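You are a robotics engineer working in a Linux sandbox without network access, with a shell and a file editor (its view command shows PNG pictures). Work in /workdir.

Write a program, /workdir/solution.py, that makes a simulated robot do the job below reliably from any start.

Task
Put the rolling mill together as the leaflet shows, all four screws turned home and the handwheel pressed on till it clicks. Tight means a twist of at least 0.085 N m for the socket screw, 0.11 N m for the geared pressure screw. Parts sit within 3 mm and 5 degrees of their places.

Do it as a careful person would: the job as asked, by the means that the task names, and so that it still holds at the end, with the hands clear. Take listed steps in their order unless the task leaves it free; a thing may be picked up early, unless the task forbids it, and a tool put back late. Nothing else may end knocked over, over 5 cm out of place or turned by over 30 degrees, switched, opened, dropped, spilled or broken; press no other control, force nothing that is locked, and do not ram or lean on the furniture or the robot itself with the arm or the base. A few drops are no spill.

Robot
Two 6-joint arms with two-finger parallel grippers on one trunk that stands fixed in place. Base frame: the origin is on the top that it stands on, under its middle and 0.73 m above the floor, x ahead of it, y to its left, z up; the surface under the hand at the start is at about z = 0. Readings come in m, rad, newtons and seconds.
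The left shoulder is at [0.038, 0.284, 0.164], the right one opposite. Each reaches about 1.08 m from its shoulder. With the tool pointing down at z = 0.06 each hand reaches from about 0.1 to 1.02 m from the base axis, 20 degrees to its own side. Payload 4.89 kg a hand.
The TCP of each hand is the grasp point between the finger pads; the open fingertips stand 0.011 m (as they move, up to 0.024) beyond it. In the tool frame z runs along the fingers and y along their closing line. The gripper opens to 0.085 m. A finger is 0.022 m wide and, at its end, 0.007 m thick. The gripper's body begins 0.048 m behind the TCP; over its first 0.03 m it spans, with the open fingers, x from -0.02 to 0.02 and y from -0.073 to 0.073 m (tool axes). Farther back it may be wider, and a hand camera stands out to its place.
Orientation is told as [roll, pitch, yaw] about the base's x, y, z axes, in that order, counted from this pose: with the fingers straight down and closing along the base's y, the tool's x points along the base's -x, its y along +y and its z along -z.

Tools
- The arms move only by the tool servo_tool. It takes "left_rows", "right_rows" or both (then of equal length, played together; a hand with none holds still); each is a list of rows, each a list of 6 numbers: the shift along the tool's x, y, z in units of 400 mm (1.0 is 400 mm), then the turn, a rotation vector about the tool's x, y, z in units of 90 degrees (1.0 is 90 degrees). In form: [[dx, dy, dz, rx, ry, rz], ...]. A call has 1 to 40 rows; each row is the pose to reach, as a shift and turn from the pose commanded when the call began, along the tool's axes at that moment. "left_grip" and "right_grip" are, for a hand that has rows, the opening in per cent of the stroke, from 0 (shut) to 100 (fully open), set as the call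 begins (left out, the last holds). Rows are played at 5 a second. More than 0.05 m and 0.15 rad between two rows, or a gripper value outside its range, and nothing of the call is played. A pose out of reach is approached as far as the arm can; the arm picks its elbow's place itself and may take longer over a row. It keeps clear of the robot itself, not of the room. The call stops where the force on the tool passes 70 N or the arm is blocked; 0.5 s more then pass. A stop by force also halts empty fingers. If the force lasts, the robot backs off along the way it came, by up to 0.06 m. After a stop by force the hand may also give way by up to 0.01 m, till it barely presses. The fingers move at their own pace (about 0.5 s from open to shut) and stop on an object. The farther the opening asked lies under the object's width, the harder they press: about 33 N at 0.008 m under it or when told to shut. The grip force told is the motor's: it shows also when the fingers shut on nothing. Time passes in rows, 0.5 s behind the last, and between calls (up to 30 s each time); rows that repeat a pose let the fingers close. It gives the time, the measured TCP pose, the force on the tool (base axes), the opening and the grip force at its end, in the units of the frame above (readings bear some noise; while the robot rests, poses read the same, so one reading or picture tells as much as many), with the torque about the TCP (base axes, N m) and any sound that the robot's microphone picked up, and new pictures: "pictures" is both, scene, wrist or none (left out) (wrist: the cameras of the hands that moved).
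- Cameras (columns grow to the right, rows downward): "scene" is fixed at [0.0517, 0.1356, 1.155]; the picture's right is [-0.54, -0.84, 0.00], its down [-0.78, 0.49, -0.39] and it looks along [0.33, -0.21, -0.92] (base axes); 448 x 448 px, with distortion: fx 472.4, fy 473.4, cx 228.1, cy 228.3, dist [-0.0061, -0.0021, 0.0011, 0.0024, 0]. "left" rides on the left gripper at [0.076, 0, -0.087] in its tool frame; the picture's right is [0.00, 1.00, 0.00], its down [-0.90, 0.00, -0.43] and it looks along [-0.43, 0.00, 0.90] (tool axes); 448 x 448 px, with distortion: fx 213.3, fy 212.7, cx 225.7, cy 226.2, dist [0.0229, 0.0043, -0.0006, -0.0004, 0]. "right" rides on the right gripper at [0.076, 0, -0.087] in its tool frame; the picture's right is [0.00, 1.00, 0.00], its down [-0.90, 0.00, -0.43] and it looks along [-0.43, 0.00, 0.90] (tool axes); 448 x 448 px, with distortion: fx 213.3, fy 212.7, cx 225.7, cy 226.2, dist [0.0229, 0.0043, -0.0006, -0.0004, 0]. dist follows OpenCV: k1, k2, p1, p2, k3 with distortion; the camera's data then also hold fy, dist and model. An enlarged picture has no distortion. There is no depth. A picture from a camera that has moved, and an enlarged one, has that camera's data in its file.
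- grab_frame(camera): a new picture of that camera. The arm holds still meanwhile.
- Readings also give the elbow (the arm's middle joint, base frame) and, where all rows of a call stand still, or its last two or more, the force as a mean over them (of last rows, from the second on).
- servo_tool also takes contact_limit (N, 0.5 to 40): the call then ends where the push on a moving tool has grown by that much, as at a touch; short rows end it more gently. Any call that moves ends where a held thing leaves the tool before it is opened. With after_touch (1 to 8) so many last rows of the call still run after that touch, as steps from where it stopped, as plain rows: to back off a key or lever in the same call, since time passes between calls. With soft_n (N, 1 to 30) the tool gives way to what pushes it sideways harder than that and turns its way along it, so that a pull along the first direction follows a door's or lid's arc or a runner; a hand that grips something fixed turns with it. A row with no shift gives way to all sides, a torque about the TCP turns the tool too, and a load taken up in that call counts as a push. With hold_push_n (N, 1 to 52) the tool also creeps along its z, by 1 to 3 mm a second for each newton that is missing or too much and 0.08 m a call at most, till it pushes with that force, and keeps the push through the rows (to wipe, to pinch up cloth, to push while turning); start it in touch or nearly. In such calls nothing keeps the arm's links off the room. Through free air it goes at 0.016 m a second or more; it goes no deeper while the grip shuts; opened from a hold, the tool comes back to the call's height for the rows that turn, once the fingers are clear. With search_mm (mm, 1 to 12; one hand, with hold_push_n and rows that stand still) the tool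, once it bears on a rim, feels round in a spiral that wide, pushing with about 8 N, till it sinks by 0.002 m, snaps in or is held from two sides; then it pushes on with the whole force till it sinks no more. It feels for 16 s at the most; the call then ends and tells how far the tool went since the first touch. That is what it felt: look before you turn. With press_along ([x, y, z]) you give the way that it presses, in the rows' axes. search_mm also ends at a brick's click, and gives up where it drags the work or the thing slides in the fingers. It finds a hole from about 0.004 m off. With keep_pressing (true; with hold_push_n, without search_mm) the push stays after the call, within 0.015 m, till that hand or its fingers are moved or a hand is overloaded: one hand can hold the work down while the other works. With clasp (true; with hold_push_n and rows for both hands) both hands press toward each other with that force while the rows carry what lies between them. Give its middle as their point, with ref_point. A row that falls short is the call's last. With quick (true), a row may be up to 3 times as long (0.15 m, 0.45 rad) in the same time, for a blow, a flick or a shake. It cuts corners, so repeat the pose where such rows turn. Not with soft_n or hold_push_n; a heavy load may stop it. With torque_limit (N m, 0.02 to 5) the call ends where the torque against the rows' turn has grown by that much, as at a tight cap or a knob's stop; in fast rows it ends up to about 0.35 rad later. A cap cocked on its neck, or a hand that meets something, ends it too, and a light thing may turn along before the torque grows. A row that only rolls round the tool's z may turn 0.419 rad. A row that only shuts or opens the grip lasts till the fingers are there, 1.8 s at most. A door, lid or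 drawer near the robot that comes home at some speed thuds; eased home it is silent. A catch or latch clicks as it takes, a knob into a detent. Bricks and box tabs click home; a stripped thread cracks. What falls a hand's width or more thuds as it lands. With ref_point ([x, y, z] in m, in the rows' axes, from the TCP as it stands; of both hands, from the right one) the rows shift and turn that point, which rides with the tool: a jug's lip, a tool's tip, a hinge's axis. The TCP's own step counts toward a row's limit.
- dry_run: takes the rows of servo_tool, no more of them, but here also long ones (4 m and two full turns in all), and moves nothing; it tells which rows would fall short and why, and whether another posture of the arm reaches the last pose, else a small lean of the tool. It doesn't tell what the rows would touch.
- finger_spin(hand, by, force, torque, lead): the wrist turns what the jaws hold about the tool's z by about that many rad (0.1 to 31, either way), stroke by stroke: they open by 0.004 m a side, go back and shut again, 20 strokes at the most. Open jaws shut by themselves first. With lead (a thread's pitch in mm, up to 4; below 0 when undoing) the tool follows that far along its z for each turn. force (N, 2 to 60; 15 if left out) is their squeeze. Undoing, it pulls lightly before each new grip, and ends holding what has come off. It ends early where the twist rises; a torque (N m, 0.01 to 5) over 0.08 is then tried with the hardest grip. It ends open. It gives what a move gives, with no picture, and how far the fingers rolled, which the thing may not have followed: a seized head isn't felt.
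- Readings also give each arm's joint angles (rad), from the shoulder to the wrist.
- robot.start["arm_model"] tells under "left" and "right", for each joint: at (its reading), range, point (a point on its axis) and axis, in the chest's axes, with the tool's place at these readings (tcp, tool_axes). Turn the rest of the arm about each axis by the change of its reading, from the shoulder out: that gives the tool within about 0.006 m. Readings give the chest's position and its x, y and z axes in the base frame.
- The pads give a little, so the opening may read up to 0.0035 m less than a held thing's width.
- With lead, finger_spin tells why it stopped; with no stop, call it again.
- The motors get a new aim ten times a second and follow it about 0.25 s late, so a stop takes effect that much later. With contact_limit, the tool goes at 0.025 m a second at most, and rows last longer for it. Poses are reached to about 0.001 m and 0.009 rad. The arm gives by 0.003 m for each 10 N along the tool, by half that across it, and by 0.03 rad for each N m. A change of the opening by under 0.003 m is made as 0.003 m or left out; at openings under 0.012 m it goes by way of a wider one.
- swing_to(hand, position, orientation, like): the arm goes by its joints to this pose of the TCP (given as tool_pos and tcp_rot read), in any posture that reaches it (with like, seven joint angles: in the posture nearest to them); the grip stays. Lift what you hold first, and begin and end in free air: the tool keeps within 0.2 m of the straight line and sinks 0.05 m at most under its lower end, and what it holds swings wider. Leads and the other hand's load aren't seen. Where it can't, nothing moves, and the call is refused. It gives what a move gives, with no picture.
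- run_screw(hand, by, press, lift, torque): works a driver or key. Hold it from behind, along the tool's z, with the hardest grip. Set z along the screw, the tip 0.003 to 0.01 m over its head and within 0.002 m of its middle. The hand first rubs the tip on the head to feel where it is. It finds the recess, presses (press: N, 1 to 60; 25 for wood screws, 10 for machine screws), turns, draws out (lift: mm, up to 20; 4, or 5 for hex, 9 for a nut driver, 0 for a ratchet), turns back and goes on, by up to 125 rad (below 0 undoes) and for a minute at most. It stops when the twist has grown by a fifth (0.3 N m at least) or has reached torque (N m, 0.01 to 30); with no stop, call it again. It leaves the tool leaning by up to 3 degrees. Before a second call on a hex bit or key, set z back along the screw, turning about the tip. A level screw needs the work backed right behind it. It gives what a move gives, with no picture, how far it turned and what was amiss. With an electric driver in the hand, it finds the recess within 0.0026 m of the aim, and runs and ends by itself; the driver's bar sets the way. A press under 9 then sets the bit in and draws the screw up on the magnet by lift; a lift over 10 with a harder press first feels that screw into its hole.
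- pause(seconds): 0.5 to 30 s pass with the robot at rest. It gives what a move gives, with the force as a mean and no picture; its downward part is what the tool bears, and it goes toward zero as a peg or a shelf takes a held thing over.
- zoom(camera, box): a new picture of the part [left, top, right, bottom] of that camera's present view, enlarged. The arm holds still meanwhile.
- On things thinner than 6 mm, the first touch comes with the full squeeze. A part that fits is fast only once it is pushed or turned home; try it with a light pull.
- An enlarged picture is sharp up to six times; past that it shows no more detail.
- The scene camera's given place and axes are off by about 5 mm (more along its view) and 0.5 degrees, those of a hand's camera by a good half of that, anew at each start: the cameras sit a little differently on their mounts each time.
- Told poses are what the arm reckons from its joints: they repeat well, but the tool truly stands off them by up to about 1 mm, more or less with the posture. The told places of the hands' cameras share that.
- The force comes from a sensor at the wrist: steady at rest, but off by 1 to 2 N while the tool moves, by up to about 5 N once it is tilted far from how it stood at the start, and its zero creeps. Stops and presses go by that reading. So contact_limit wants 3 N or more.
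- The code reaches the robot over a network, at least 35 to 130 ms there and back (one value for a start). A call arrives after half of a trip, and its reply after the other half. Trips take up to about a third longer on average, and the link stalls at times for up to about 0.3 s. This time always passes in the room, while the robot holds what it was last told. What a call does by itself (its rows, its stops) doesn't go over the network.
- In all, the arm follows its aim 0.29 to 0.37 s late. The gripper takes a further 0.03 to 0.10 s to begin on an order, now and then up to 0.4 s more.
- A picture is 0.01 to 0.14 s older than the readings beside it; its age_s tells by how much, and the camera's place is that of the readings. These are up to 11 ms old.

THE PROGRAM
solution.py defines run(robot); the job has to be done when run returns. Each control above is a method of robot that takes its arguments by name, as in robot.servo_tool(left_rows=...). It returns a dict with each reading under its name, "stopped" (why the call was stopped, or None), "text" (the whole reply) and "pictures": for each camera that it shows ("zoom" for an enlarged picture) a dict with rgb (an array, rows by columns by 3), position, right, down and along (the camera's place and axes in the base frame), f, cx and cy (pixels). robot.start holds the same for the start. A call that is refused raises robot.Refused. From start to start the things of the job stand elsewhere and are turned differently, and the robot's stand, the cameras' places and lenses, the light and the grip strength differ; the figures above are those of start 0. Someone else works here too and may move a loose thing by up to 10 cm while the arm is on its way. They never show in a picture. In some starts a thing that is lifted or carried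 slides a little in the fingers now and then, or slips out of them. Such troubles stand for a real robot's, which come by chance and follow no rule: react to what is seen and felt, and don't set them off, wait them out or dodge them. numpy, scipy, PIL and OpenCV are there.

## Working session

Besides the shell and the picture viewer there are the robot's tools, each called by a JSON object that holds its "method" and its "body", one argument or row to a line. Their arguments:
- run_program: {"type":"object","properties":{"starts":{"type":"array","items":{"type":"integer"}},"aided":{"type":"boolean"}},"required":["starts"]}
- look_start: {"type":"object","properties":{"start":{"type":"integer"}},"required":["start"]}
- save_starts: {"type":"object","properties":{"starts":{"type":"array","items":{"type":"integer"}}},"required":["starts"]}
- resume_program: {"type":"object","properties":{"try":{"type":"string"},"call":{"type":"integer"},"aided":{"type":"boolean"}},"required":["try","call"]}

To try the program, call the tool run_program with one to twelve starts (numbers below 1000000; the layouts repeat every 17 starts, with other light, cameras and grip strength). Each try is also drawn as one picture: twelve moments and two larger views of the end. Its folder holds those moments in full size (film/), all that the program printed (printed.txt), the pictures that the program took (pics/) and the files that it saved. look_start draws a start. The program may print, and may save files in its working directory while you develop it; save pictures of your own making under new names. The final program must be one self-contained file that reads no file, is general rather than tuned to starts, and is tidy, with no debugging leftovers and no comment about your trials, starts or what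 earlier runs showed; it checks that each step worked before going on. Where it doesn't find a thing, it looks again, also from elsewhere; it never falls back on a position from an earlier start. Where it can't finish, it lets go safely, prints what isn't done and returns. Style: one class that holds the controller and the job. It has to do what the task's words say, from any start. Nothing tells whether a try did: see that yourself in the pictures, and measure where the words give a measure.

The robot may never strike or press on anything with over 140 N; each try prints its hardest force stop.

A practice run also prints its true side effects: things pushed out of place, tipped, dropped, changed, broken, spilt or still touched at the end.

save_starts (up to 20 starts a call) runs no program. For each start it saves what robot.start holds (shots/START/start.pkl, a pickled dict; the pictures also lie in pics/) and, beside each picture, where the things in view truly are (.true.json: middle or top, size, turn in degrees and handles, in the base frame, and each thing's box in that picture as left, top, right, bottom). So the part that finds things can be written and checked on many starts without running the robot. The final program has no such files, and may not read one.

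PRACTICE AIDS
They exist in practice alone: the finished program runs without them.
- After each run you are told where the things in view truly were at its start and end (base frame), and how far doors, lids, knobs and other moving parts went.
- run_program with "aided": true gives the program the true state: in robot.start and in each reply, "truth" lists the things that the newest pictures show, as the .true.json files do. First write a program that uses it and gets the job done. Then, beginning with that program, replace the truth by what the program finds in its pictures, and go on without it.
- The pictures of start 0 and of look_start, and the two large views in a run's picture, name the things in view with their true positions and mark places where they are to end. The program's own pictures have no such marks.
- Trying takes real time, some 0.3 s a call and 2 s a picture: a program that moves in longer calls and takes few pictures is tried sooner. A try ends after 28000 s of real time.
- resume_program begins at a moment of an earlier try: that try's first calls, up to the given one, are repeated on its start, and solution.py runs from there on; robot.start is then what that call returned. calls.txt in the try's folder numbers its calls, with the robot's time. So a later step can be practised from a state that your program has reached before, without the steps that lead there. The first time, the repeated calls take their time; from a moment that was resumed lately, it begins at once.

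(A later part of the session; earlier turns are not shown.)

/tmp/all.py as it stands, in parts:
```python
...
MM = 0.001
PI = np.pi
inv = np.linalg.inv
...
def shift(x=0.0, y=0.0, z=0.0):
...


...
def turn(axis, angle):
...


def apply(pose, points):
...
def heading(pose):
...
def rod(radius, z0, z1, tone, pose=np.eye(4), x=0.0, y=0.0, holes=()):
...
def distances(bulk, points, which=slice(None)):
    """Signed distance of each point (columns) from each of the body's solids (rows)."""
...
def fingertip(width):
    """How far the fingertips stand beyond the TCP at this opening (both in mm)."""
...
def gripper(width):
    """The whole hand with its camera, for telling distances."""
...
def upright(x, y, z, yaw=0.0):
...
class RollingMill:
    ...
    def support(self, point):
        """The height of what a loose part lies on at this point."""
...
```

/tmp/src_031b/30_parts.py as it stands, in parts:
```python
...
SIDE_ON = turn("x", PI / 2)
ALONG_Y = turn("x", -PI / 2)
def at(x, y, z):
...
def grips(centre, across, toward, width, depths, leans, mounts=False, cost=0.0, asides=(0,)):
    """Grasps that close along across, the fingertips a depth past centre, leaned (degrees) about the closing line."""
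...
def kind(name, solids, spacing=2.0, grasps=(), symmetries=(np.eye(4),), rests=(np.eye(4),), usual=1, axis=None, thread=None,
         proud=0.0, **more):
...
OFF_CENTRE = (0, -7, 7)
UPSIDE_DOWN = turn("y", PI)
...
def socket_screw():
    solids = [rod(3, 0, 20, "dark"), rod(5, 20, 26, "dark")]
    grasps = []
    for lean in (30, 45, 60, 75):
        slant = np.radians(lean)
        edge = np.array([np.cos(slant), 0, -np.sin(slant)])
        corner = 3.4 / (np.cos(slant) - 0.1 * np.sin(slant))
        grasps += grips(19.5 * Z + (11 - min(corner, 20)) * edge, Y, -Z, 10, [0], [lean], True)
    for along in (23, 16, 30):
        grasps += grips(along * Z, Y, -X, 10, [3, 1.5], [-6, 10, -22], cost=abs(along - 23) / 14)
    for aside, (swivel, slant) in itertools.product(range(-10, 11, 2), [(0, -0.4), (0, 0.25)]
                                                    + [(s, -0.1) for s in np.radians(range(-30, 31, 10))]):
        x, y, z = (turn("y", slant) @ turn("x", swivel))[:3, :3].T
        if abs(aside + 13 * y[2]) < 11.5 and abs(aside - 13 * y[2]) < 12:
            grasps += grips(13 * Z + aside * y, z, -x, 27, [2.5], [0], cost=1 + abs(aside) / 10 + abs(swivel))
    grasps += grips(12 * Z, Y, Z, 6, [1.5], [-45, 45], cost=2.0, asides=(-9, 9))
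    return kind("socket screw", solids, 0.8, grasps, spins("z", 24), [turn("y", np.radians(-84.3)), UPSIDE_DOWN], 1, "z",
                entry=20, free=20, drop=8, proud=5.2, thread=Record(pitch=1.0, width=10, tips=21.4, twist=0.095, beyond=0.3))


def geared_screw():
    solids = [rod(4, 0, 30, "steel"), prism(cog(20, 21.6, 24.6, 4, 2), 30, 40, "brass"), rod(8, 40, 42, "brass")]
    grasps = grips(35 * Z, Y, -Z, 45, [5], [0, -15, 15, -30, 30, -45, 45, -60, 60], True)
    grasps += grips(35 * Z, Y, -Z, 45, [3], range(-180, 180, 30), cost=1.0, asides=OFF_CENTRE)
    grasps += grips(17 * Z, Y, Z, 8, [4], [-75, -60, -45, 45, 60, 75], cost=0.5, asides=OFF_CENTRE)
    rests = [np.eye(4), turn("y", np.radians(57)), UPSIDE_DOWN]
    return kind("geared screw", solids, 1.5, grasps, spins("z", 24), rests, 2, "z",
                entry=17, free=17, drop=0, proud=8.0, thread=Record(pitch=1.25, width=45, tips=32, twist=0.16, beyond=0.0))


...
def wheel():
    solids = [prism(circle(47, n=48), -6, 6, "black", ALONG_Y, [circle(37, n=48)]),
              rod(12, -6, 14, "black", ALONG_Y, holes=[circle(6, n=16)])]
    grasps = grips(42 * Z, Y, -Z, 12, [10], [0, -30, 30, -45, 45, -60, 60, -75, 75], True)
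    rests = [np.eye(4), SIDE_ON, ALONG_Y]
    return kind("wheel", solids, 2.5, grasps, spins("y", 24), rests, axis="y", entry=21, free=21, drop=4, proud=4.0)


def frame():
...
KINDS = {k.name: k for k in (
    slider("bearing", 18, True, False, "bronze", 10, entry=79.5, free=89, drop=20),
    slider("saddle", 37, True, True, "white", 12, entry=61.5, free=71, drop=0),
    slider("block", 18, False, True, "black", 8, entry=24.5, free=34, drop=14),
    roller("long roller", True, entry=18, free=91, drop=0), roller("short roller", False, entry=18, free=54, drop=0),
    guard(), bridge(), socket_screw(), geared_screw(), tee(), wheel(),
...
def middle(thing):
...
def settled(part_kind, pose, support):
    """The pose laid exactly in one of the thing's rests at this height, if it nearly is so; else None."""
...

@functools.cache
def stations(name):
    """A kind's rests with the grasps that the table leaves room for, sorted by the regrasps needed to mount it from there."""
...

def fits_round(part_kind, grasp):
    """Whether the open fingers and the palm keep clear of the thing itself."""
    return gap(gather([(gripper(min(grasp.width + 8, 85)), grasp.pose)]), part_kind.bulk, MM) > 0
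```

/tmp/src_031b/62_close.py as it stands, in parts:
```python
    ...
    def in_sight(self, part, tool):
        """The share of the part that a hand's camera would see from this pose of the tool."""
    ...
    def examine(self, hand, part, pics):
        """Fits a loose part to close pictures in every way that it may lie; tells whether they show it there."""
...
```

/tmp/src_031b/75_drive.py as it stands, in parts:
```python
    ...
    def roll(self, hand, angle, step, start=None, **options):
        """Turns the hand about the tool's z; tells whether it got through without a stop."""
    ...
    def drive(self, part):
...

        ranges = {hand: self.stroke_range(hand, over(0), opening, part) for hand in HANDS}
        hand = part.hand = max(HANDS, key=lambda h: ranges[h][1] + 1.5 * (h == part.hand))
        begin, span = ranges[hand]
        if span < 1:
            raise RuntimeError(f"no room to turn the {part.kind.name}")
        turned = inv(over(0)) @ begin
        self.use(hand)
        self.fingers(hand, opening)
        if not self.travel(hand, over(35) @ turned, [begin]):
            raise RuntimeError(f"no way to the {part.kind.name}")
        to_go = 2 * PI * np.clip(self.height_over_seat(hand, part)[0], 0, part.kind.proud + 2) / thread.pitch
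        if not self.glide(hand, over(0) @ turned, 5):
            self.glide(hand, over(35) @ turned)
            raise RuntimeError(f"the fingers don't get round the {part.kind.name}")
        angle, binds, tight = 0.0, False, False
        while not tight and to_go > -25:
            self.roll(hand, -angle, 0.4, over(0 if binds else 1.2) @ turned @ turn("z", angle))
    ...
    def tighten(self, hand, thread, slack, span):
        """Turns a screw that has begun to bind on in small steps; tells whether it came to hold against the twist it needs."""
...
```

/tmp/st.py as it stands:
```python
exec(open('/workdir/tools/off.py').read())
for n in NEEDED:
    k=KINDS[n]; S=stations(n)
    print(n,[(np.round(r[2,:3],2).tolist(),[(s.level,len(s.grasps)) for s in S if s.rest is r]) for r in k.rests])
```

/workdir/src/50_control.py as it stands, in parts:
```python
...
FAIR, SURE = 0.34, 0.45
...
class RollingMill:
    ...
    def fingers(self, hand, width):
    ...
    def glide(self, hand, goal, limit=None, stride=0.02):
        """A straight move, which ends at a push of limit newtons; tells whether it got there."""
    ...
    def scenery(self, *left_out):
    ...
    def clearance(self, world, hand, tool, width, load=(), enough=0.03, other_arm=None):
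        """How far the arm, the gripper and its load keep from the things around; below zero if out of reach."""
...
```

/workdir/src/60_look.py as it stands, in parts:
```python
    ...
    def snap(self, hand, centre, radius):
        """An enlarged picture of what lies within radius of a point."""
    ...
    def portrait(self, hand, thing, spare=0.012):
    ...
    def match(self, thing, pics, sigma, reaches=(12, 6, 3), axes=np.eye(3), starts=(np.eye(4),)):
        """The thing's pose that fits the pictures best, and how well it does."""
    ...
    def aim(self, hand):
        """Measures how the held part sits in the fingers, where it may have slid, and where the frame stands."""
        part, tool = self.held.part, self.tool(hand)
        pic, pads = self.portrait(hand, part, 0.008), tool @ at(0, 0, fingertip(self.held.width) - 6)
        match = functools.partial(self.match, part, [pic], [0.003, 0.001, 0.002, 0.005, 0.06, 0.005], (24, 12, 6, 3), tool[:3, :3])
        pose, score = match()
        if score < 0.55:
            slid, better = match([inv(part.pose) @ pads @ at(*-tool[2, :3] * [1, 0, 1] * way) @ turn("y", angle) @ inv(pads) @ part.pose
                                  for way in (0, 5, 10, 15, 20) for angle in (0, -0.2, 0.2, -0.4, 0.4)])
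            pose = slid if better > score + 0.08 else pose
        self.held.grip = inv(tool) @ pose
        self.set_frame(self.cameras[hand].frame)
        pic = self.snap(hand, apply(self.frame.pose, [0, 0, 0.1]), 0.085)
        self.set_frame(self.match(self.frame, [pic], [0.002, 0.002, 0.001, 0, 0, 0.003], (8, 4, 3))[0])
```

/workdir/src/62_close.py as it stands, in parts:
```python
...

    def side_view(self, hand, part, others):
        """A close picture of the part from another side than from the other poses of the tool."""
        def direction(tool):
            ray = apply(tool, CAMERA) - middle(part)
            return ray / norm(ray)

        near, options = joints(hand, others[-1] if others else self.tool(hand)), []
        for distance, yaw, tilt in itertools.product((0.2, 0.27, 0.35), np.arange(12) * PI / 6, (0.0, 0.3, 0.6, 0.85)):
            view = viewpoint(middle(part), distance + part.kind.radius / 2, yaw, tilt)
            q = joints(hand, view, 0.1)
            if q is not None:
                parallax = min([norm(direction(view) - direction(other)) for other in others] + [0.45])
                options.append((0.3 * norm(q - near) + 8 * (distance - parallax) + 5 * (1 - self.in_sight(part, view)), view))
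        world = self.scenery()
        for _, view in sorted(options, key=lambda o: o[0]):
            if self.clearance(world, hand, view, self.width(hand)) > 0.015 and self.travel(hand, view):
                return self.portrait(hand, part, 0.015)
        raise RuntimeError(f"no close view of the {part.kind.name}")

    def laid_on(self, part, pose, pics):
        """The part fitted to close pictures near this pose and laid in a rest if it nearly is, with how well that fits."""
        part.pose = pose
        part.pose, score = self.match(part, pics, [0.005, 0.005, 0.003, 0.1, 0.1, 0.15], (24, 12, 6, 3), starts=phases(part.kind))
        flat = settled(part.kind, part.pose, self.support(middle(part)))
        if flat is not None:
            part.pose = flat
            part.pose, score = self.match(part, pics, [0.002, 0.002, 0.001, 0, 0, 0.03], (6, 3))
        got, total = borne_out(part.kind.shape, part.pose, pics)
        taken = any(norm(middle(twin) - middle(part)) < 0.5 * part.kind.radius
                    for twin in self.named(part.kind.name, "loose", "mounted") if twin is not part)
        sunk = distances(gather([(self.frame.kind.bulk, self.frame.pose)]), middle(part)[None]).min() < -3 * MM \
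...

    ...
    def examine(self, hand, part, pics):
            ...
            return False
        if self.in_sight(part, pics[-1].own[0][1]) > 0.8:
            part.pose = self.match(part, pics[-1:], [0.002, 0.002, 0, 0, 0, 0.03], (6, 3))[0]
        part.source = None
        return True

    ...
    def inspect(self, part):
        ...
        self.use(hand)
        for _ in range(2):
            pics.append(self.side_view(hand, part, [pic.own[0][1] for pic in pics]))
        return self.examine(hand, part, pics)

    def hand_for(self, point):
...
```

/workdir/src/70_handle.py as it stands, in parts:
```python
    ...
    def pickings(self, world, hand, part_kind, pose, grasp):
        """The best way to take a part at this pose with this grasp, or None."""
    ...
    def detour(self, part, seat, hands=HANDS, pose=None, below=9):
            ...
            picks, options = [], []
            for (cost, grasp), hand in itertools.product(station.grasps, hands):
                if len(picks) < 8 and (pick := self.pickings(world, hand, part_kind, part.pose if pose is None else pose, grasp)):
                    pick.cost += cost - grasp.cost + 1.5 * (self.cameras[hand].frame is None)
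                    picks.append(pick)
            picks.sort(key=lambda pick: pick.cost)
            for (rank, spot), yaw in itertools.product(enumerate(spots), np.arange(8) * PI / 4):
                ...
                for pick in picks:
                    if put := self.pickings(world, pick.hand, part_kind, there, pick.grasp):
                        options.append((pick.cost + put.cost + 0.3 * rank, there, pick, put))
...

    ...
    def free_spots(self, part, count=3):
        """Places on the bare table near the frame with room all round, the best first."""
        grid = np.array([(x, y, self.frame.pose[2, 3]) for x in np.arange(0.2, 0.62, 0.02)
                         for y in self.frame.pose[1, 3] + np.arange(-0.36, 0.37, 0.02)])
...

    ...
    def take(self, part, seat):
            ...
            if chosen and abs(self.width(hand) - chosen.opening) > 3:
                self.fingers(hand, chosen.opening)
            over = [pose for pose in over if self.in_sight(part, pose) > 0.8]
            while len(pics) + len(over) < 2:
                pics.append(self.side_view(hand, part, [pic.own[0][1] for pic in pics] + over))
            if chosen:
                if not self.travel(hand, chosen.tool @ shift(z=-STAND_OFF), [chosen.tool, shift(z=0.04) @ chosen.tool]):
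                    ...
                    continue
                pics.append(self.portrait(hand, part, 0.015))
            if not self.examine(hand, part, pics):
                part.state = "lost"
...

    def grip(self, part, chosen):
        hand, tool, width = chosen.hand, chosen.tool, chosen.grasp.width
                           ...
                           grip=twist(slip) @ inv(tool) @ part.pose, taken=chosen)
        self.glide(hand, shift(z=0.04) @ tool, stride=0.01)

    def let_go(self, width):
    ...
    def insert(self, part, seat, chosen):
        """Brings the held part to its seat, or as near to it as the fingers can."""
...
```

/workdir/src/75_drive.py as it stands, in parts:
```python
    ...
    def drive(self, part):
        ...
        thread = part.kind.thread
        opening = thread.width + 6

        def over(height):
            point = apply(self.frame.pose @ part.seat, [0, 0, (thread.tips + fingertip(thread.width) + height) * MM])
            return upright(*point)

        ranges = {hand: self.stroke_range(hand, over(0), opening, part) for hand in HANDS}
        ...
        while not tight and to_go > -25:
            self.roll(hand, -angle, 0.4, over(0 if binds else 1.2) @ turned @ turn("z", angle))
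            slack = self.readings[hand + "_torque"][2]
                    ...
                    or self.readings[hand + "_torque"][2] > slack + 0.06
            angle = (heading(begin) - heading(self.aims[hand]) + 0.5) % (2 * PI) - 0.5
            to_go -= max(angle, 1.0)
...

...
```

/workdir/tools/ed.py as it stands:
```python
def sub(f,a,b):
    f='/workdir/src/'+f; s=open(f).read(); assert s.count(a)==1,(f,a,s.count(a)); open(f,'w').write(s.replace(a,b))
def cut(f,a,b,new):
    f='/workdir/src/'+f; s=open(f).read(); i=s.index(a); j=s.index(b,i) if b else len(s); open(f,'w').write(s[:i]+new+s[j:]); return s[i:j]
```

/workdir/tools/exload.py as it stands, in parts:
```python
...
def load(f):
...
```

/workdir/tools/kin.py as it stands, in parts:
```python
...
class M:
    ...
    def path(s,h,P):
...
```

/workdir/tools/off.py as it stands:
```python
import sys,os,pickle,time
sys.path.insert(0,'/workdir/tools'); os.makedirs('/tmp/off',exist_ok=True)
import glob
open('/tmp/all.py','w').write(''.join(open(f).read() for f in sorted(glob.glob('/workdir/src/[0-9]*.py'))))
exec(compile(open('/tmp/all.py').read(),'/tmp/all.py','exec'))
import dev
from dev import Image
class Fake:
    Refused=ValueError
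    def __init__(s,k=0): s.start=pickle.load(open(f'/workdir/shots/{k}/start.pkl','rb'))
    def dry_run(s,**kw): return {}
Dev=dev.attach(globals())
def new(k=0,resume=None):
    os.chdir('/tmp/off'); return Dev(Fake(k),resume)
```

View /tmp/m.png

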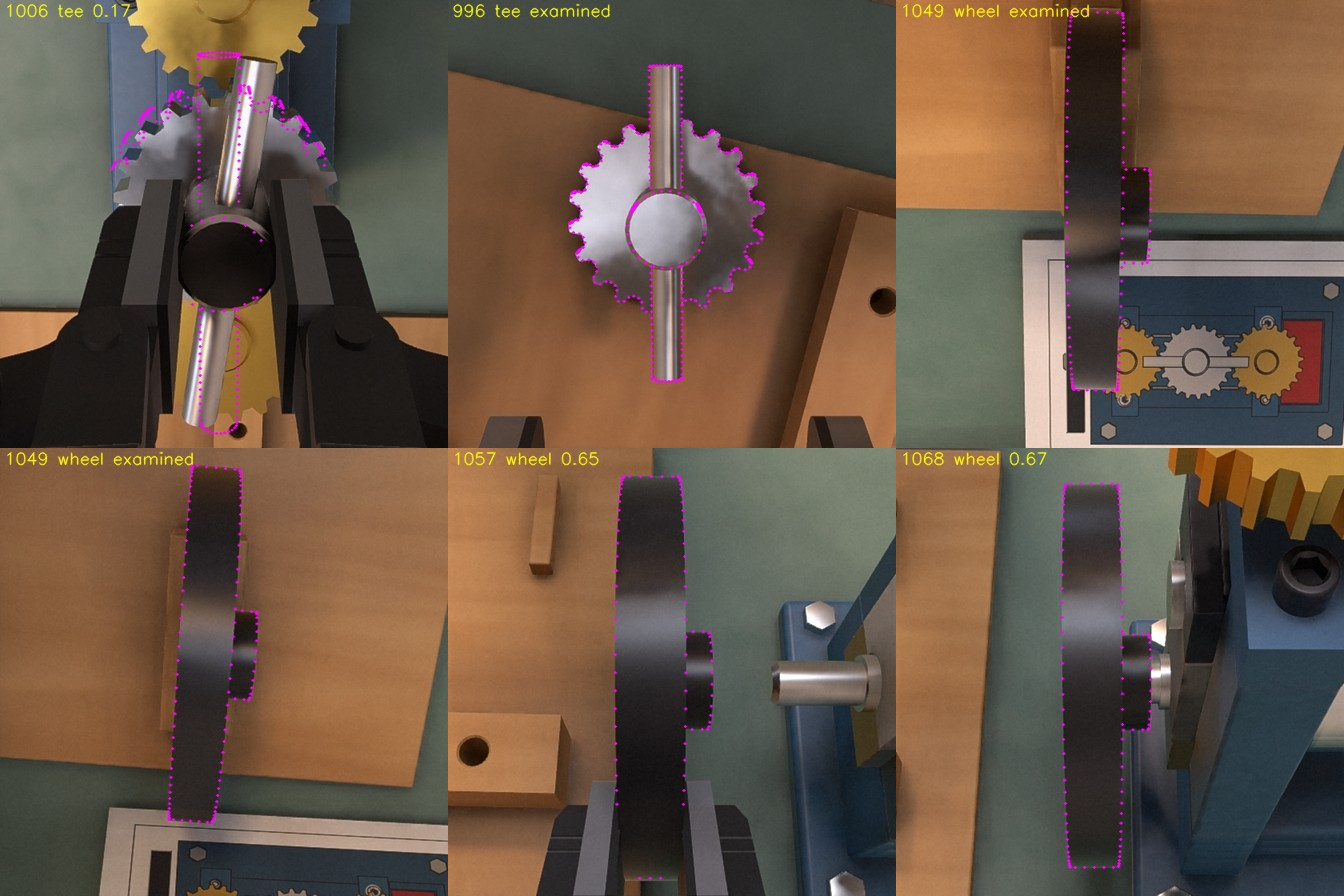

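```bash
cd /workdir && cat tools/showlog.py | head -20; ls runs/005_start0 runs/007_start0; python - <<'E'
import pickle
for r in ('005','007'):
    L=pickle.load(open(f'/workdir/runs/{r}_start0/log.pkl','rb'))
    print(r,type(L),len(L),[ (i,e[0]) if isinstance(e,tuple) else (i,e.get('tag',e.get('name'))) for i,e in enumerate(L)][:80])
E
```

```text
import pickle,sys,numpy as np,cv2
from PIL import Image
def show(log,idx,out,cols=4,scale=1):
    ims=[]
    for i in idx:
        im=log[i]['pic']['rgb'].copy()
        if scale!=1: im=cv2.resize(im,None,fx=scale,fy=scale,interpolation=cv2.INTER_CUBIC)
        cv2.putText(im,f"{i} {log[i]['name']}",(4,16),0,0.55,(255,0,255),1,cv2.LINE_AA); ims.append(im)
    while len(ims)%cols: ims.append(np.zeros_like(ims[0]))
    Image.fromarray(np.vstack([np.hstack(ims[k:k+cols]) for k in range(0,len(ims),cols)])).save(out)
if __name__=='__main__':
    log=pickle.load(open(sys.argv[1],'rb'))
    show(log,eval(sys.argv[2]),sys.argv[3],int(sys.argv[4]) if len(sys.argv)>4 else 4,float(sys.argv[5]) if len(sys.argv)>5 else 1)
runs/005_start0:
calls.txt
film
film.png
log.pkl
pics
printed.txt
solution.py

runs/007_start0:
calls.txt
film
film.png
log.pkl
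out.txt
pics
printed.txt
solution.py
005 <class 'list'> 79 [(0, 'frame'), (1, 'frameL'), (2, 'frameR'), (3, 'frame'), (4, 'frameL'), (5, 'frameR'), (6, 'frame'), (7, 'frameL'), (8, 'frameLb'), (9, 'frame'), (10, 'frameL'), (11, 'frameR'), (12, 'gs'), (13, 'frame'), (14, 'frameL'), (15, 'frameR'), (16, 'gs'), (17, 'sad'), (18, 'sad'), (19, 'sad'), (20, 'gg'), (21, 'gg'), (22, 'gg'), (23, 'gg'), (24, 'rol'), (25, 'lrG'), (26, 'lrE'), (27, 'srG'), (28, 'srE'), (29, 'rol'), (30, 'lrG'), (31, 'lrE'), (32, 'rol'), (33, 'lrG'), (34, 'srG'), (35, 'blk'), (36, 'gs'), (37, 'blk'), (38, 'gs'), (39, 'br'), (40, 'bea'), (41, 'bea'), (42, 'bea'), (43, 'blk'), (44, 'br'), (45, 'br'), (46, 'br'), (47, 'sc'), (48, 'board'), (49, 'tee'), (50, 'hk'), (51, 's2'), (52, 'tee'), (53, 'hk'), (54, 'hw'), (55, 's2'), (56, 'hw'), (57, 'hw'), (58, 'hw'), (59, 'hw'), (60, 'hw'), (61, 'hk'), (62, 'tee'), (63, 'leaf'), (64, 'leaf'), (65, 'leaf'), (66, 'leaf'), (67, 'leaf'), (68, 'leaf'), (69, 'leaf'), (70, 'leaf'), (71, 'leaf'), (72, 'leaf'), (73, 'leaf'), (74, 'leaf'), (75, 'leaf'), (76, 'leaf'), (77, 'leaf'), (78, 'leaf')]
007 <class 'list'> 48 [(0, 'frame'), (1, 'frame'), (2, 'g2'), (3, 'gs'), (4, 'frame'), (5, 'frame'), (6, 'gs'), (7, 'br'), (8, 'br'), (9, 'sc'), (10, 'bea'), (11, 'br'), (12, 'br'), (13, 'br'), (14, 'sc'), (15, 'bea'), (16, 'bea'), (17, 'br'), (18, 'sc'), (19, 'mast'), (20, 'board'), (21, 'rbase'), (22, 'board'), (23, 'hw'), (24, 'tee'), (25, 'board'), (26, 'hw'), (27, 'tee'), (28, 'g2'), (29, 'board'), (30, 'hw'), (31, 'tee'), (32, 'leaf'), (33, 'leaf'), (34, 'grip'), (35, 'own'), (36, 'tip'), (37, 'grip'), (38, 'own'), (39, 'tip'), (40, 'grip'), (41, 'own'), (42, 'tip'), (43, 'arm'), (44, 'grip'), (45, 'grip'), (46, 'grip'), (47, 'arm')]
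```

```bash
cd /workdir && python tools/showlog.py runs/005_start0/log.pkl "[54,57,58,59,60,48]" /tmp/m.png 3
```

```text
(no output)
```

View /tmp/m.png

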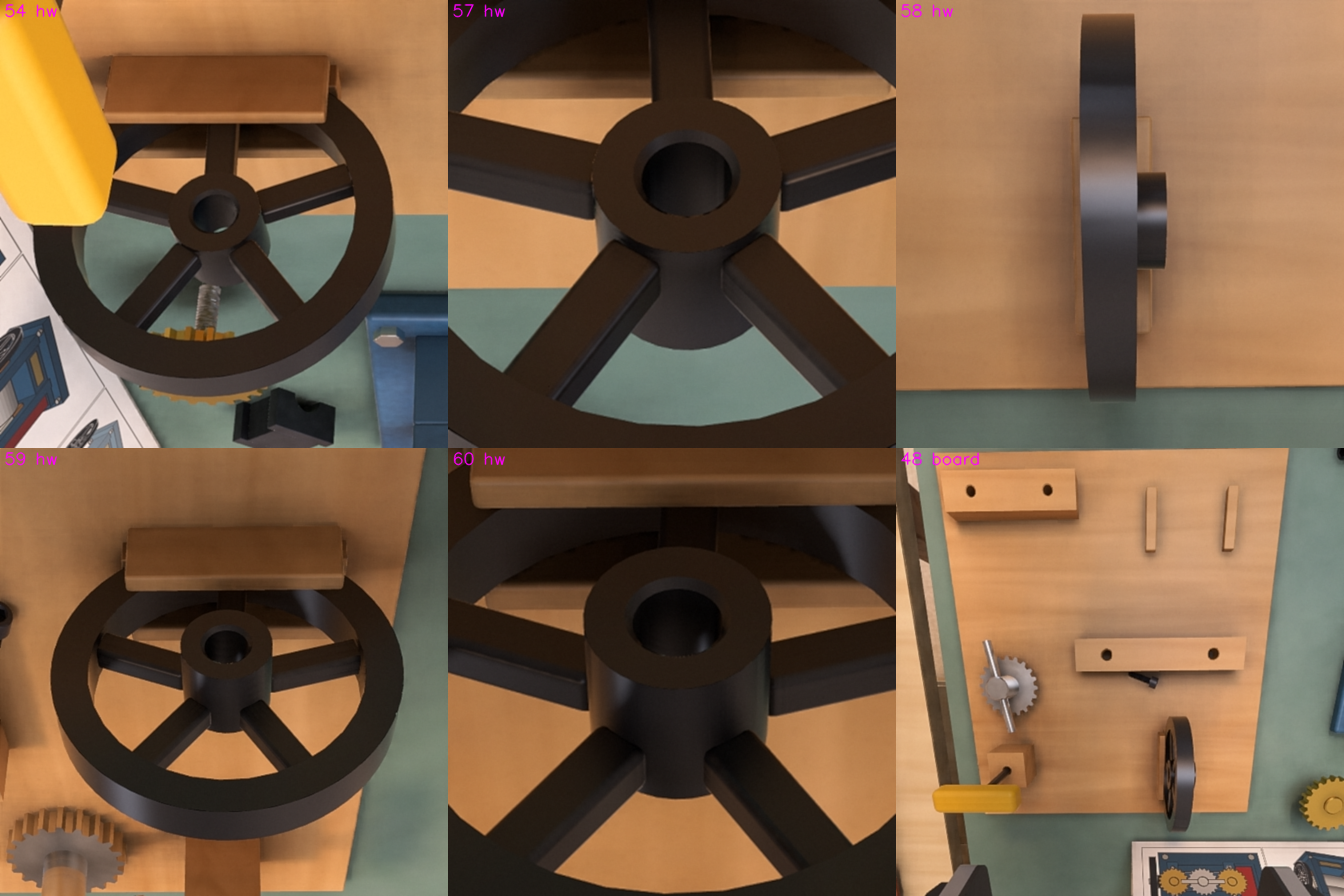

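```bash
cd /workdir && cat > /tmp/e2.py <<'E'
import sys; sys.path.insert(0,'/workdir/tools')
from ed import *
# ---- aim: looser second try
cut('60_look.py','''        match = functools.partial''','''        self.held.grip = inv(tool) @ pose''','''        reaches, axes = (24, 12, 6, 3), tool[:3, :3]
        pose, score = self.match(part, [pic], [0.003, 0.001, 0.002, 0.005, 0.06, 0.005], reaches, axes)
        if score < 0.55:
            slides = [at(*-axes[2] * [1, 0, 1] * way) @ turn("y", angle) for way in (0, 5, 10, 15, 20) for angle in (0, -0.2, 0.2, -0.4, 0.4)]
            starts = [inv(part.pose) @ pads @ slide @ inv(pads) @ part.pose for slide in slides + [turn("z", k / 8) for k in (-2, -1, 1, 2)]]
            slid, better = self.match(part, [pic], [0.003, 0.001, 0.003, 0.005, 0.06, 0.05], reaches, axes, starts)
            pose = slid if better > score + 0.08 else pose
''')
# ---- socket screw
sub('30_parts.py','''solids = [rod(3, 0, 20, "dark"), rod(5, 20, 26, "dark")]''','''solids = [rod(3, 0.8, 20, "dark"), rod(5, 20, 26, "dark"), rod(2.3, 0, 0.8, "dark")]''')
sub('30_parts.py','''    for along in (23, 16, 30):
        grasps += grips(along * Z, Y, -X, 10, [3, 1.5], [-6, 10, -22], cost=abs(along - 23) / 14)
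''','''    for (along, width, deepest, cost), lean in itertools.product(
            [(23, 10, 4.1, 0.0), (16, 10, 3.4, 0.5), (30, 10, 4.8, 0.5), (7, 6, 2.5, 1.0), (0, 6, 1.8, 1.5)], (0, 15, -15, 30, -30)):
        grasps += grips(along * Z, Y, -X, width, [deepest, deepest - 1.5, deepest - 3][:width // 3], [lean - 6], cost=cost + abs(lean) / 20)
''')
sub('30_parts.py','''z, -x, 27, [2.5], [0], cost=1 + abs(aside) / 10 + abs(swivel))''','''z, -x, 26, [3.1, 2], [0], cost=1 + abs(aside) / 10 + abs(swivel) + 3 * abs(slant + 0.1))''')
sub('30_parts.py','''grasps += grips(12 * Z, Y, Z, 6, [1.5], [-45, 45], cost=2.0, asides=(-9, 9))''','''grasps += grips(6 * Z, Y, Z, 6, [2], [-45, 45], cost=2.0, asides=OFF_CENTRE)''')
sub('30_parts.py','np.radians(-84.3)','np.radians(-84)')
sub('30_parts.py','tips=21.4','tips=21.3')
sub('30_parts.py','''grasps += grips(17 * Z, Y, Z, 8, [4], [-75, -60, -45, 45, 60, 75], cost=0.5, asides=OFF_CENTRE)''','''grasps += grips(12 * Z, Y, Z, 8, [4], [-75, -60, -45, 45, 60, 75], cost=0.5, asides=OFF_CENTRE)''')
cut('30_parts.py','@functools.cache\ndef stations','def fits_round','''def holds_at(rest, symmetries, grasps):
    """By grasp, the cheapest way to hold a thing in this rest, or so many mm over it as the fingers need to clear the table."""
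    holds = {}
    for (k, grasp), symmetry in itertools.product(enumerate(grasps), symmetries):
        tool = rest @ symmetry @ grasp.pose
        if tool[2, 2] < -0.4:
            lift = max(0.0, 1 - apply(tool, gripper(grasp.width).points)[:, 2].min() / MM)
            cost = grasp.cost + 3 * (1 + tool[2, 2]) + (lift > 0) + lift / 3
            if lift < 8 and (k not in holds or cost < holds[k].cost):
                holds[k] = Record(cost=cost, lift=lift, grasp=grasp)
    return holds


@functools.cache
def stations(name):
    """A kind's rests with the ways to set it down in them, sorted by the regrasps needed to mount it from there."""
    part_kind, found, level = KINDS[name], [], 0
    grasps = [grasp for grasp in part_kind.grasps if grasp.mounts or fits_round(part_kind, grasp)]
    waiting = [(rest, holds_at(rest, part_kind.symmetries, grasps)) for rest in part_kind.rests]
    reached = {k for k, grasp in enumerate(grasps) if grasp.mounts}
    while near := [(rest, holds) for rest, holds in waiting if any(holds[k].lift == 0 for k in reached & set(holds))]:
        found += [Record(level=level, rest=rest, holds=sorted(holds.values(), key=lambda h: h.cost)) for rest, holds in near]
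        waiting = [(rest, holds) for rest, holds in waiting if not any(rest is other for other, _ in near)]
        reached, level = reached.union(*(holds for _, holds in near)), level + 1
    return found


''')
sub('70_handle.py','''            for (cost, grasp), hand in itertools.product(station.grasps, hands):
                if len(picks) < 8 and (pick := self.pickings(world, hand, part_kind, part.pose if pose is None else pose, grasp)):
                    pick.cost += cost - grasp.cost + 1.5 * (self.cameras[hand].frame is None)
                    picks.append(pick)
''','''            for hold, hand in itertools.product(station.holds, hands):
                if len(picks) < 8 and (pick := self.pickings(world, hand, part_kind, part.pose if pose is None else pose, hold.grasp)):
                    pick.cost += hold.cost - hold.grasp.cost + 1.5 * (self.cameras[hand].frame is None)
                    pick.lift = at(0, 0, hold.lift)
                    picks.append(pick)
''')
sub('70_handle.py','''self.pickings(world, pick.hand, part_kind, there, pick.grasp)''','''self.pickings(world, pick.hand, part_kind, pick.lift @ there, pick.grasp)''')
sub('70_handle.py','''grid = np.array([(x, y, self.frame.pose[2, 3]) for x''','''grid = np.array([(x, y, self.table) for x''')
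# ---- neighbours
sub('62_close.py','''    def side_view(self''','''    def close_up(self, hand, part):
        """A close picture of a part; where the things next to it stand is measured from the same place."""
        near = [t for t in self.things if t is not part and t is not self.frame and t.state in ("loose", "fixed") and t.kind.tones
                and distances(t.kind.bulk, apply(inv(t.pose), [middle(part)])).min() < part.kind.radius + 0.05]
        wide = [self.snap(hand, middle(part), 0.16)] if near and part.state != "mounted" else []
        for other in sorted(near, key=lambda t: -t.kind.radius) if wide else ():
            pose, score = self.match(other, wide, [0.005, 0.005, 0, 0, 0, 0.05], (12, 6, 3))
            if score > FAIR:
                other.pose, other.source = pose, None
        return self.portrait(hand, part, 0.015)

    def side_view(self''')
sub('62_close.py','''                return self.portrait(hand, part, 0.015)
        raise''','''                return self.close_up(hand, part)
        raise''')
sub('62_close.py','''        if self.in_sight(part, pics[-1].own[0][1]) > 0.8:
''','''        flat = settled(part_kind, part.pose, self.support(middle(part)))
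        part.pose = part.pose if flat is None else flat
        if self.in_sight(part, pics[-1].own[0][1]) > 0.8:
''')
sub('62_close.py','''        for _ in range(2):
            pics.append(self.side_view(hand, part, [pic.own[0][1] for pic in pics]))
        return self.examine(hand, part, pics)
''','''        self.look_round(hand, part, pics)
        return self.examine(hand, part, pics)
''')
sub('62_close.py','''    def laid_on(self''','''    def look_round(self, hand, part, pics, planned=()):
        """Adds side views to the pictures till two, with the planned poses of the tool, show the part unhidden."""
        for _ in range(3):
            tools = [pic.own[0][1] for pic in pics] + list(planned)
            if sum(self.in_sight(part, tool) > 0.7 for tool in tools) < 2 and len(tools) < 5:
                pics.append(self.side_view(hand, part, tools))

    def laid_on(self''')
sub('70_handle.py','''            over = [pose for pose in over if self.in_sight(part, pose) > 0.8]
            while len(pics) + len(over) < 2:
                pics.append(self.side_view(hand, part, [pic.own[0][1] for pic in pics] + over))
''','''            self.look_round(hand, part, pics, over)
''')
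sub('70_handle.py','''                pics.append(self.portrait(hand, part, 0.015))
''','''                pics.append(self.close_up(hand, part))
''')
# ---- grip with sidestep
cut('70_handle.py','    def grip(self','''            self.fingers(hand, chosen.opening)
            self.glide(hand, self.tool(hand) @''','''    def reach_round(self, part, chosen):
        """Lowers the open fingers round the part, stepping aside where they touch a neighbour; tells whether they got there."""
        hand, tool, world = chosen.hand, chosen.tool, self.scenery(part)
        self.glide(hand, tool @ shift(z=-0.06))
        for _ in range(3):
            if self.glide(hand, tool @ shift(z=-0.004), 6):
                self.glide(hand, tool, 6, 0.002)
                return True
            self.glide(hand, self.aims[hand] @ shift(z=-0.004))
            step = max((at(*1.2 * way) for way in (X, -X, Y, -Y)),
                       key=lambda s: self.clearance(world, hand, tool @ s @ shift(z=-0.007), chosen.opening, enough=0.006))
            tool = tool @ step
            self.glide(hand, self.aims[hand] @ step, 6)
        return False

    def grip(self, part, chosen):
        hand, tool, width = chosen.hand, chosen.tool, chosen.grasp.width
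        if abs(self.width(hand) - chosen.opening) > 3:
            self.fingers(hand, chosen.opening)
        arrived = self.reach_round(part, chosen)
        if arrived:
            self.fingers(hand, 0)
        if not arrived or not -4.5 < self.width(hand) - width < 3:
''')
sub('70_handle.py','''        self.glide(hand, shift(z=0.04) @ tool, stride=0.01)
''','''        self.glide(hand, shift(z=0.04) @ self.aims[hand], stride=0.01)
''')
# ---- drive
sub('75_drive.py','''        opening = thread.width + 6

        def over(height):
            point = apply(self.frame.pose @ part.seat, [0, 0, (thread.tips + fingertip(thread.width) + height) * MM])
            return upright(*point)
''','''        opening, aside = thread.width + 6, np.zeros(3)

        def over(height):
            point = apply(self.frame.pose @ part.seat, [0, 0, (thread.tips + fingertip(thread.width) + height) * MM])
            return upright(*point + aside)
''')
cut('75_drive.py','''            self.roll(hand, -angle, 0.4''','''            angle = (heading''','''            self.roll(hand, -angle, 0.4, over(1.2 * (to_go > 14)) @ turned @ turn("z", angle))
            free, slack = np.array(self.readings[hand + "_ft_force"]), self.readings[hand + "_torque"][2]
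            self.fingers(hand, 0)
            if abs(self.width(hand) - thread.width) > 3:
                to_go = -np.inf
            elif binds:
                tight, binds = self.tighten(hand, thread, slack, span), False
            else:
                through = self.roll(hand, span, 0.4 if to_go > span + 4 else 0.2, over(0) @ turned, torque_limit=0.1)
                binds = to_go < span + 8 and (not through or self.readings[hand + "_torque"][2] > slack + 0.06)
                # The screw draws the hand toward its axis.
                aside += through * (0.08 * MM * (self.readings[hand + "_ft_force"] - free) * [1, 1, 0]).clip(-0.5 * MM, 0.5 * MM)
''')
E
python /tmp/e2.py; sed -i 's/len(s.grasps)/len(s.holds)/' /tmp/st.py; time python /tmp/st.py; cat src/35_finding.py | grep -n "def " 
```

```text
bearing [([0.0, 0.0, 1.0], [(0, 98)]), ([-1.0, 0.0, 0.0], [(1, 96)]), ([0.0, 1.0, 0.0], [(1, 96)]), ([-0.0, 0.0, -1.0], [(2, 96)])]
long roller [([0.0, 0.0, 1.0], [(0, 16)])]
saddle [([0.0, 0.0, 1.0], [(0, 194)]), ([-1.0, 0.0, 0.0], [(1, 96)]), ([0.0, 1.0, 0.0], [(1, 96)])]
short roller [([0.0, 0.0, 1.0], [(0, 16)])]
block [([0.0, 0.0, 1.0], [(0, 98)]), ([-1.0, 0.0, 0.0], [(1, 96)]), ([0.0, 1.0, 0.0], [(1, 96)]), ([-0.0, 0.0, -1.0], [(2, 96)])]
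guard [([0.0, 0.0, 1.0], [(0, 126)]), ([0.0, 1.0, 0.0], [(1, 90)]), ([0.0, -1.0, 0.0], [(1, 90)]), ([-1.0, 0.0, 0.0], [(1, 32)]), ([1.0, 0.0, 0.0], [(1, 32)]), ([-0.0, 0.0, -1.0], [(2, 102)])]
bridge [([0.0, 0.0, 1.0], [(0, 98)]), ([-1.0, 0.0, 0.0], [(1, 180)]), ([-0.66, 0.0, -0.75], [(2, 154)]), ([0.0, 0.47, -0.88], [(2, 84)]), ([0.0, 1.0, 0.0], [(1, 16)])]
socket screw [([0.99, 0.0, 0.1], [(0, 443)]), ([-0.0, 0.0, -1.0], [(1, 19)])]
geared screw [([0.0, 0.0, 1.0], [(0, 46)]), ([-0.84, 0.0, 0.54], [(0, 78)]), ([-0.0, 0.0, -1.0], [])]
tee [([0.0, 0.0, 1.0], [(0, 126)]), ([-0.91, 0.0, -0.41], [(1, 222)]), ([-0.0, 0.0, -1.0], [(2, 106)])]
wheel [([0.0, 0.0, 1.0], [(0, 18)]), ([0.0, 1.0, 0.0], []), ([0.0, -1.0, 0.0], [])]
5:def lens(pic):
10:def on_plane(pic, xy, height):
17:def from_above(tiles):
42:def paint(mask, solid, pose, pic, corner=(0, 0), scale=1.0, value=1):
44:    def pixels(outline, z):
59:def silhouette(placed, pic):
81:def shades(pic, blur=1.0):
86:def table_shade(pics):
91:def sort_tones(pic, table, blur=1.0):
104:def cell_to_pixel(pic, height=0.0):
109:def on_plan(pics, layer):
115:def table_outline(bare):
124:def leaflet_places(paper):
138:def clutter_places(unexplained):
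147:def emptiness(pics, point):
154:def weigh_evidence(part_kind, pic, known):
166:def stencil_match(part_kind, pose, pic, slack):
191:def sightings(part_kind, pic, support, rests):
217:def difference(part_kind, a, b):
223:def rest_symmetry(part_kind, rest):
real	0m2.942s
user	0m2.886s
sys	0m0.153s
```

```bash
cd /workdir && cat > /tmp/t.py <<'E'
exec(open('/workdir/tools/off.py').read())
k=KINDS['geared screw']
G=[g for g in k.grasps if g.width==8]
H=[holds_at(r,k.symmetries,G) for r in k.rests]
for i,g in enumerate(G):
    if g.pose[1,1]>0: print(g.pose[:3,2].round(2),g.cost,fits_round(k,g),[round(h[i].lift,1) if i in h else None for h in H])
E
python /tmp/t.py; sed -n 154,225p src/35_finding.py
```

```text
[-0.97  0.    0.26] 0.5 True [None, np.float64(1.0), None]
[-0.87  0.    0.5 ] 0.5 True [None, np.float64(1.8), None]
[-0.71  0.    0.71] 0.5 True [None, None, 0.0]
[0.71 0.   0.71] 0.5 True [None, None, 0.0]
[0.87 0.   0.5 ] 0.5 True [None, None, 0.0]
[0.97 0.   0.26] 0.5 True [None, np.float64(1.0), None]
[-0.97  0.    0.26] 1.2 True [None, np.float64(6.2), None]
[-0.97  0.    0.26] 1.2 False [None, 0.0, None]
[-0.87  0.    0.5 ] 1.2 True [None, None, np.float64(2.0)]
[-0.87  0.    0.5 ] 1.2 True [None, 0.0, None]
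[-0.71  0.    0.71] 1.2 True [None, None, 0.0]
[-0.71  0.    0.71] 1.2 True [None, None, 0.0]
[0.71 0.   0.71] 1.2 True [None, None, 0.0]
[0.71 0.   0.71] 1.2 True [None, None, 0.0]
[0.87 0.   0.5 ] 1.2 True [None, None, 0.0]
[0.87 0.   0.5 ] 1.2 True [None, None, 0.0]
[0.97 0.   0.26] 1.2 False [None, 0.0, None]
[0.97 0.   0.26] 1.2 True [None, np.float64(6.2), None]
def weigh_evidence(part_kind, pic, known):
    """Notes for each of the kind's materials 1 where it shows, -1 where it doesn't, 0 where that can't be told."""
    layers = []
    for tone in part_kind.tones:
        taken = silhouette([([s for s in t.kind.solids if s.tone in MISTAKEN_FOR[tone] | {"mixed"}], t.pose)
                            for t in known], pic)
        taken = cv2.dilate(taken, np.ones((5, 5), np.uint8)) > 0
        layers.append(np.where(taken, -0.5, 2 * pic.looks[tone] * pic.region - 1) * pic.free)
    pic.scale = min(1.0, (18 + 100 * part_kind.radius) * pic.pose[2, 3] / (part_kind.radius * pic.f))
    pic.layers = cv2.resize(np.float32(np.dstack(layers)), None, fx=pic.scale, fy=pic.scale, interpolation=cv2.INTER_AREA)


def stencil_match(part_kind, pose, pic, slack):
    """Slides the kind's outline over the evidence by up to slack pixels; the best match and the pose there."""
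    centre, scale = apply(pose, part_kind.centre), pic.scale
    middle_xy = project(pic, centre)
    xy = project(pic, apply(pose, part_kind.bulk.points[::3])) * scale
    corner = np.floor(xy.min(0)).astype(int) - 6
    size = np.ceil(xy.max(0)).astype(int) + 7 - corner
    if size.max() > 400:
        return -1.0, pose
    labels = np.zeros(size[::-1], np.uint8)
    for solid in sorted(part_kind.solids, key=lambda s: apply(pose @ s.pose, [0, 0, (s.z0 + s.z1) / 2])[2]):
        if solid.tone in part_kind.tones:
            paint(labels, solid, pose, pic, corner / scale, scale, 1 + part_kind.tones.index(solid.tone))
    layers = []
    for k in range(1, 1 + len(part_kind.tones)):
        inside = labels == k
        ring = (cv2.dilate(np.uint8(inside), np.ones((7, 7), np.uint8)) > 0) & (labels == 0)
        layers.append((inside / max(inside.sum(), 1) - ring / max(ring.sum(), 1)) * np.sqrt(inside.sum()))
    stencil = np.float32(np.dstack(layers) / np.abs(layers).sum())
    window = cv2.warpAffine(pic.layers, np.float32([[1, 0, slack - corner[0]], [0, 1, slack - corner[1]]]),
                            tuple(int(v) for v in size + 2 * slack), flags=cv2.INTER_NEAREST)
    _, best, _, where = cv2.minMaxLoc(cv2.matchTemplate(window, stencil, cv2.TM_CCORR))
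    return best, shift(*on_plane(pic, middle_xy + (np.array(where) - slack) / scale, centre[2]) - centre) @ pose


def sightings(part_kind, pic, support, rests):
    """Poses at which the picture may show a thing of this kind, each with how well its outline matches."""
    main, found = np.atleast_3d(pic.layers)[..., 0].clip(0), []
    reach = part_kind.radius * pic.f / pic.pose[2, 3] * pic.scale
    mass = cv2.GaussianBlur(main, (0, 0), 0.3 * reach) - 0.8 * cv2.GaussianBlur(main, (0, 0), 0.9 * reach)
    for _ in range(10):
        _, most, _, peak = cv2.minMaxLoc(mass)
        if most < 0.09:
            break
        cv2.circle(mass, peak, int(0.9 * reach), 0, -1)
        options = []
        for rest in rests:
            centre = apply(rest, part_kind.centre)
            height = support(on_plane(pic, np.array(peak) / pic.scale, centre[2]))
            place = on_plane(pic, np.array(peak) / pic.scale, centre[2] + height)
            for yaw in np.arange(0, 2 * PI / rest_symmetry(part_kind, rest) - 0.01, PI / 12):
                pose = shift(*place) @ turn("z", yaw) @ shift(*-centre) @ rest
                options.append(stencil_match(part_kind, pose, pic, int(0.6 * reach)))
        for score, pose in sorted(options, key=lambda o: -o[0])[:6]:
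            if score > 0.2:
                pivot = shift(*apply(pose, part_kind.centre))
                found.append(max((stencil_match(part_kind, pivot @ turn("z", a) @ inv(pivot) @ pose, pic, 4)
                                  for a in (-0.09, 0, 0.09)), key=lambda o: o[0]))
    return found


def difference(part_kind, a, b):
    """How far two poses of a thing differ, its symmetries aside."""
    centred = shift(*part_kind.centre)
    return min(apart(a @ centred, b @ symmetry @ centred) for symmetry in part_kind.symmetries)


def rest_symmetry(part_kind, rest):
    """How many times the resting thing looks the same in one turn about the vertical."""
    return sum((rest @ s @ inv(rest))[2, 2] > 0.999 for s in part_kind.symmetries)
```

```bash
cd /workdir && cat > /tmp/e3.py <<'E'
import sys; sys.path.insert(0,'/workdir/tools')
from ed import *
sub('30_parts.py','''rests = [np.eye(4), turn("y", np.radians(57)), UPSIDE_DOWN]''','''rests = [np.eye(4), turn("y", np.radians(57)), turn("y", PI / 2), UPSIDE_DOWN]''')
sub('30_parts.py','''    rests = [np.eye(4), SIDE_ON, ALONG_Y]
''','''    for side, lean in itertools.product((Y, -Y), (-1, 1)):
        grasps += grips(42 * X, X, side, 10, [3.5], [45 * lean], True, 2.0, [-7.5 * lean])
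    rests = [np.eye(4), SIDE_ON, ALONG_Y]
''')
cut('75_drive.py','''                binds = to_go < span + 8''','''            self.fingers(hand, opening)
        self.glide(hand, shift(z=0.045)''','''                binds = not through or self.readings[hand + "_torque"][2] > slack + 0.06
                # The screw draws the hand toward its axis.
                aside += through * (0.08 * MM * (self.readings[hand + "_ft_force"] - free) * [1, 1, 0]).clip(-0.5 * MM, 0.5 * MM)
            angle = (heading(begin) - heading(self.aims[hand]) + 0.5) % (2 * PI) - 0.5
            to_go -= max(angle, 1.0)
            binds &= to_go < 7
''')
E
python /tmp/e3.py; cat > /tmp/t.py <<'E'
exec(open('/workdir/tools/off.py').read())
k=KINDS['wheel']
for g in k.grasps:
    if g.width==10:
        P=apply(g.pose,[[s*0.011,0,fingertip(10)*MM] for s in (1,-1)])*1000; print(g.pose[:3,2].round(2),P.round(1).tolist())
E
python /tmp/t.py; python /tmp/st.py | tail -4
```

```text
[ 0.    0.71 -0.71] [[42.0, 15.6, 10.6], [42.0, 0.0, -4.9]]
[ 0.    0.71 -0.71] [[42.0, 0.0, -4.9], [42.0, 15.6, 10.6]]
[0.   0.71 0.71] [[42.0, 0.0, 4.9], [42.0, 15.6, -10.6]]
[0.   0.71 0.71] [[42.0, 15.6, -10.6], [42.0, 0.0, 4.9]]
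[ 0.   -0.71  0.71] [[42.0, -15.6, -10.6], [42.0, -0.0, 4.9]]
[ 0.   -0.71  0.71] [[42.0, -0.0, 4.9], [42.0, -15.6, -10.6]]
[ 0.   -0.71 -0.71] [[42.0, -0.0, -4.9], [42.0, -15.6, 10.6]]
[ 0.   -0.71 -0.71] [[42.0, -15.6, 10.6], [42.0, -0.0, -4.9]]
socket screw [([0.99, 0.0, 0.1], [(0, 443)]), ([-0.0, 0.0, -1.0], [(1, 19)])]
geared screw [([0.0, 0.0, 1.0], [(0, 46)]), ([-0.84, 0.0, 0.54], [(0, 78)]), ([-1.0, 0.0, 0.0], [(0, 90)]), ([-0.0, 0.0, -1.0], [(1, 42)])]
tee [([0.0, 0.0, 1.0], [(0, 126)]), ([-0.91, 0.0, -0.41], [(1, 222)]), ([-0.0, 0.0, -1.0], [(2, 106)])]
wheel [([0.0, 0.0, 1.0], [(0, 26)]), ([0.0, 1.0, 0.0], []), ([0.0, -1.0, 0.0], [])]
```

```bash
cd /workdir && sed -i 's/\[-7.5 \* lean\]/[7.5 * lean]/' src/30_parts.py && python /tmp/t.py | head -3; python /tmp/st.py | tail -1; ls /tmp/st*.pkl | wc -l; time bash tools/mock2.sh 1 4 6 13 3 5 14 0
```

```text
[ 0.    0.71 -0.71] [[42.0, 4.9, 0.0], [42.0, -10.6, -15.6]]
[ 0.    0.71 -0.71] [[42.0, -10.6, -15.6], [42.0, 4.9, 0.0]]
[0.   0.71 0.71] [[42.0, -10.6, 15.6], [42.0, 4.9, -0.0]]
wheel [([0.0, 0.0, 1.0], [(0, 26)]), ([0.0, 1.0, 0.0], [(0, 4)]), ([0.0, -1.0, 0.0], [(0, 4)])]
17
0 100s t716 bea:r bea:l*r lon:r sad:l sad:l sho:r blo:r blo:r gua:l bri:l soc:r soc:l*r gea:r gea:l tee:r whe:r
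1 37s t647 bea:r bea:r lon:r sad:r sad:r*r sho:r blo:r*r blo:r*r gua:r bri:r*r soc:r soc:<the fingers find no hold on the socket screw>[458, -612, 4] gea:r gea:r tee:r whe:r
3 51s t698 bea:r bea:<the fingers find no hold on the bearing>[680, 253, 9] lon:r sad:r sad:r sho:r blo:r blo:r gua:l bri:l*l soc:l*l soc:l*l gea:l gea:r tee:l whe:r
4 62s t590 bea:r bea:r lon:r sad:r sad:r*r sho:r blo:r blo:r gua:r bri:l soc:<the fingers find no hold on the socket screw>[514, -402, 4] soc:<the fingers find no hold on the socket screw>[487, -397, 4] gea:r gea:l tee:r*l whe:r
5 61s t667 bea:r bea:r lon:r sad:r sad:r sho:r blo:r blo:<the fingers find no hold on the block>[264, -259, 9] gua:r bri:r*r soc:r soc:r*r gea:r gea:r tee:r*r whe:r
6 77s t827 bea:l bea:l*r*r lon:l sad:l sad:r sho:l blo:l blo:r*r gua:r bri:r*r soc:r*r soc:l*l gea:r gea:r tee:r whe:r
13 105s t703 bea:l bea:l*l lon:l sad:l sad:<the fingers find no hold on the saddle>[644, 158, 18] sho:l blo:l blo:l gua:l bri:l*l soc:l*r soc:r*r gea:r gea:l tee:r whe:r
14 49s t696 bea:r bea:r*r lon:r sad:r sad:r sho:r blo:r blo:r gua:r bri:r soc:l soc:l*l gea:l<no way to the seat of the geared screw>[89, -269, 61] gea:r*l tee:r whe:r
real	5m29.269s
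user	8m56.386s
sys	0m3.193s
```

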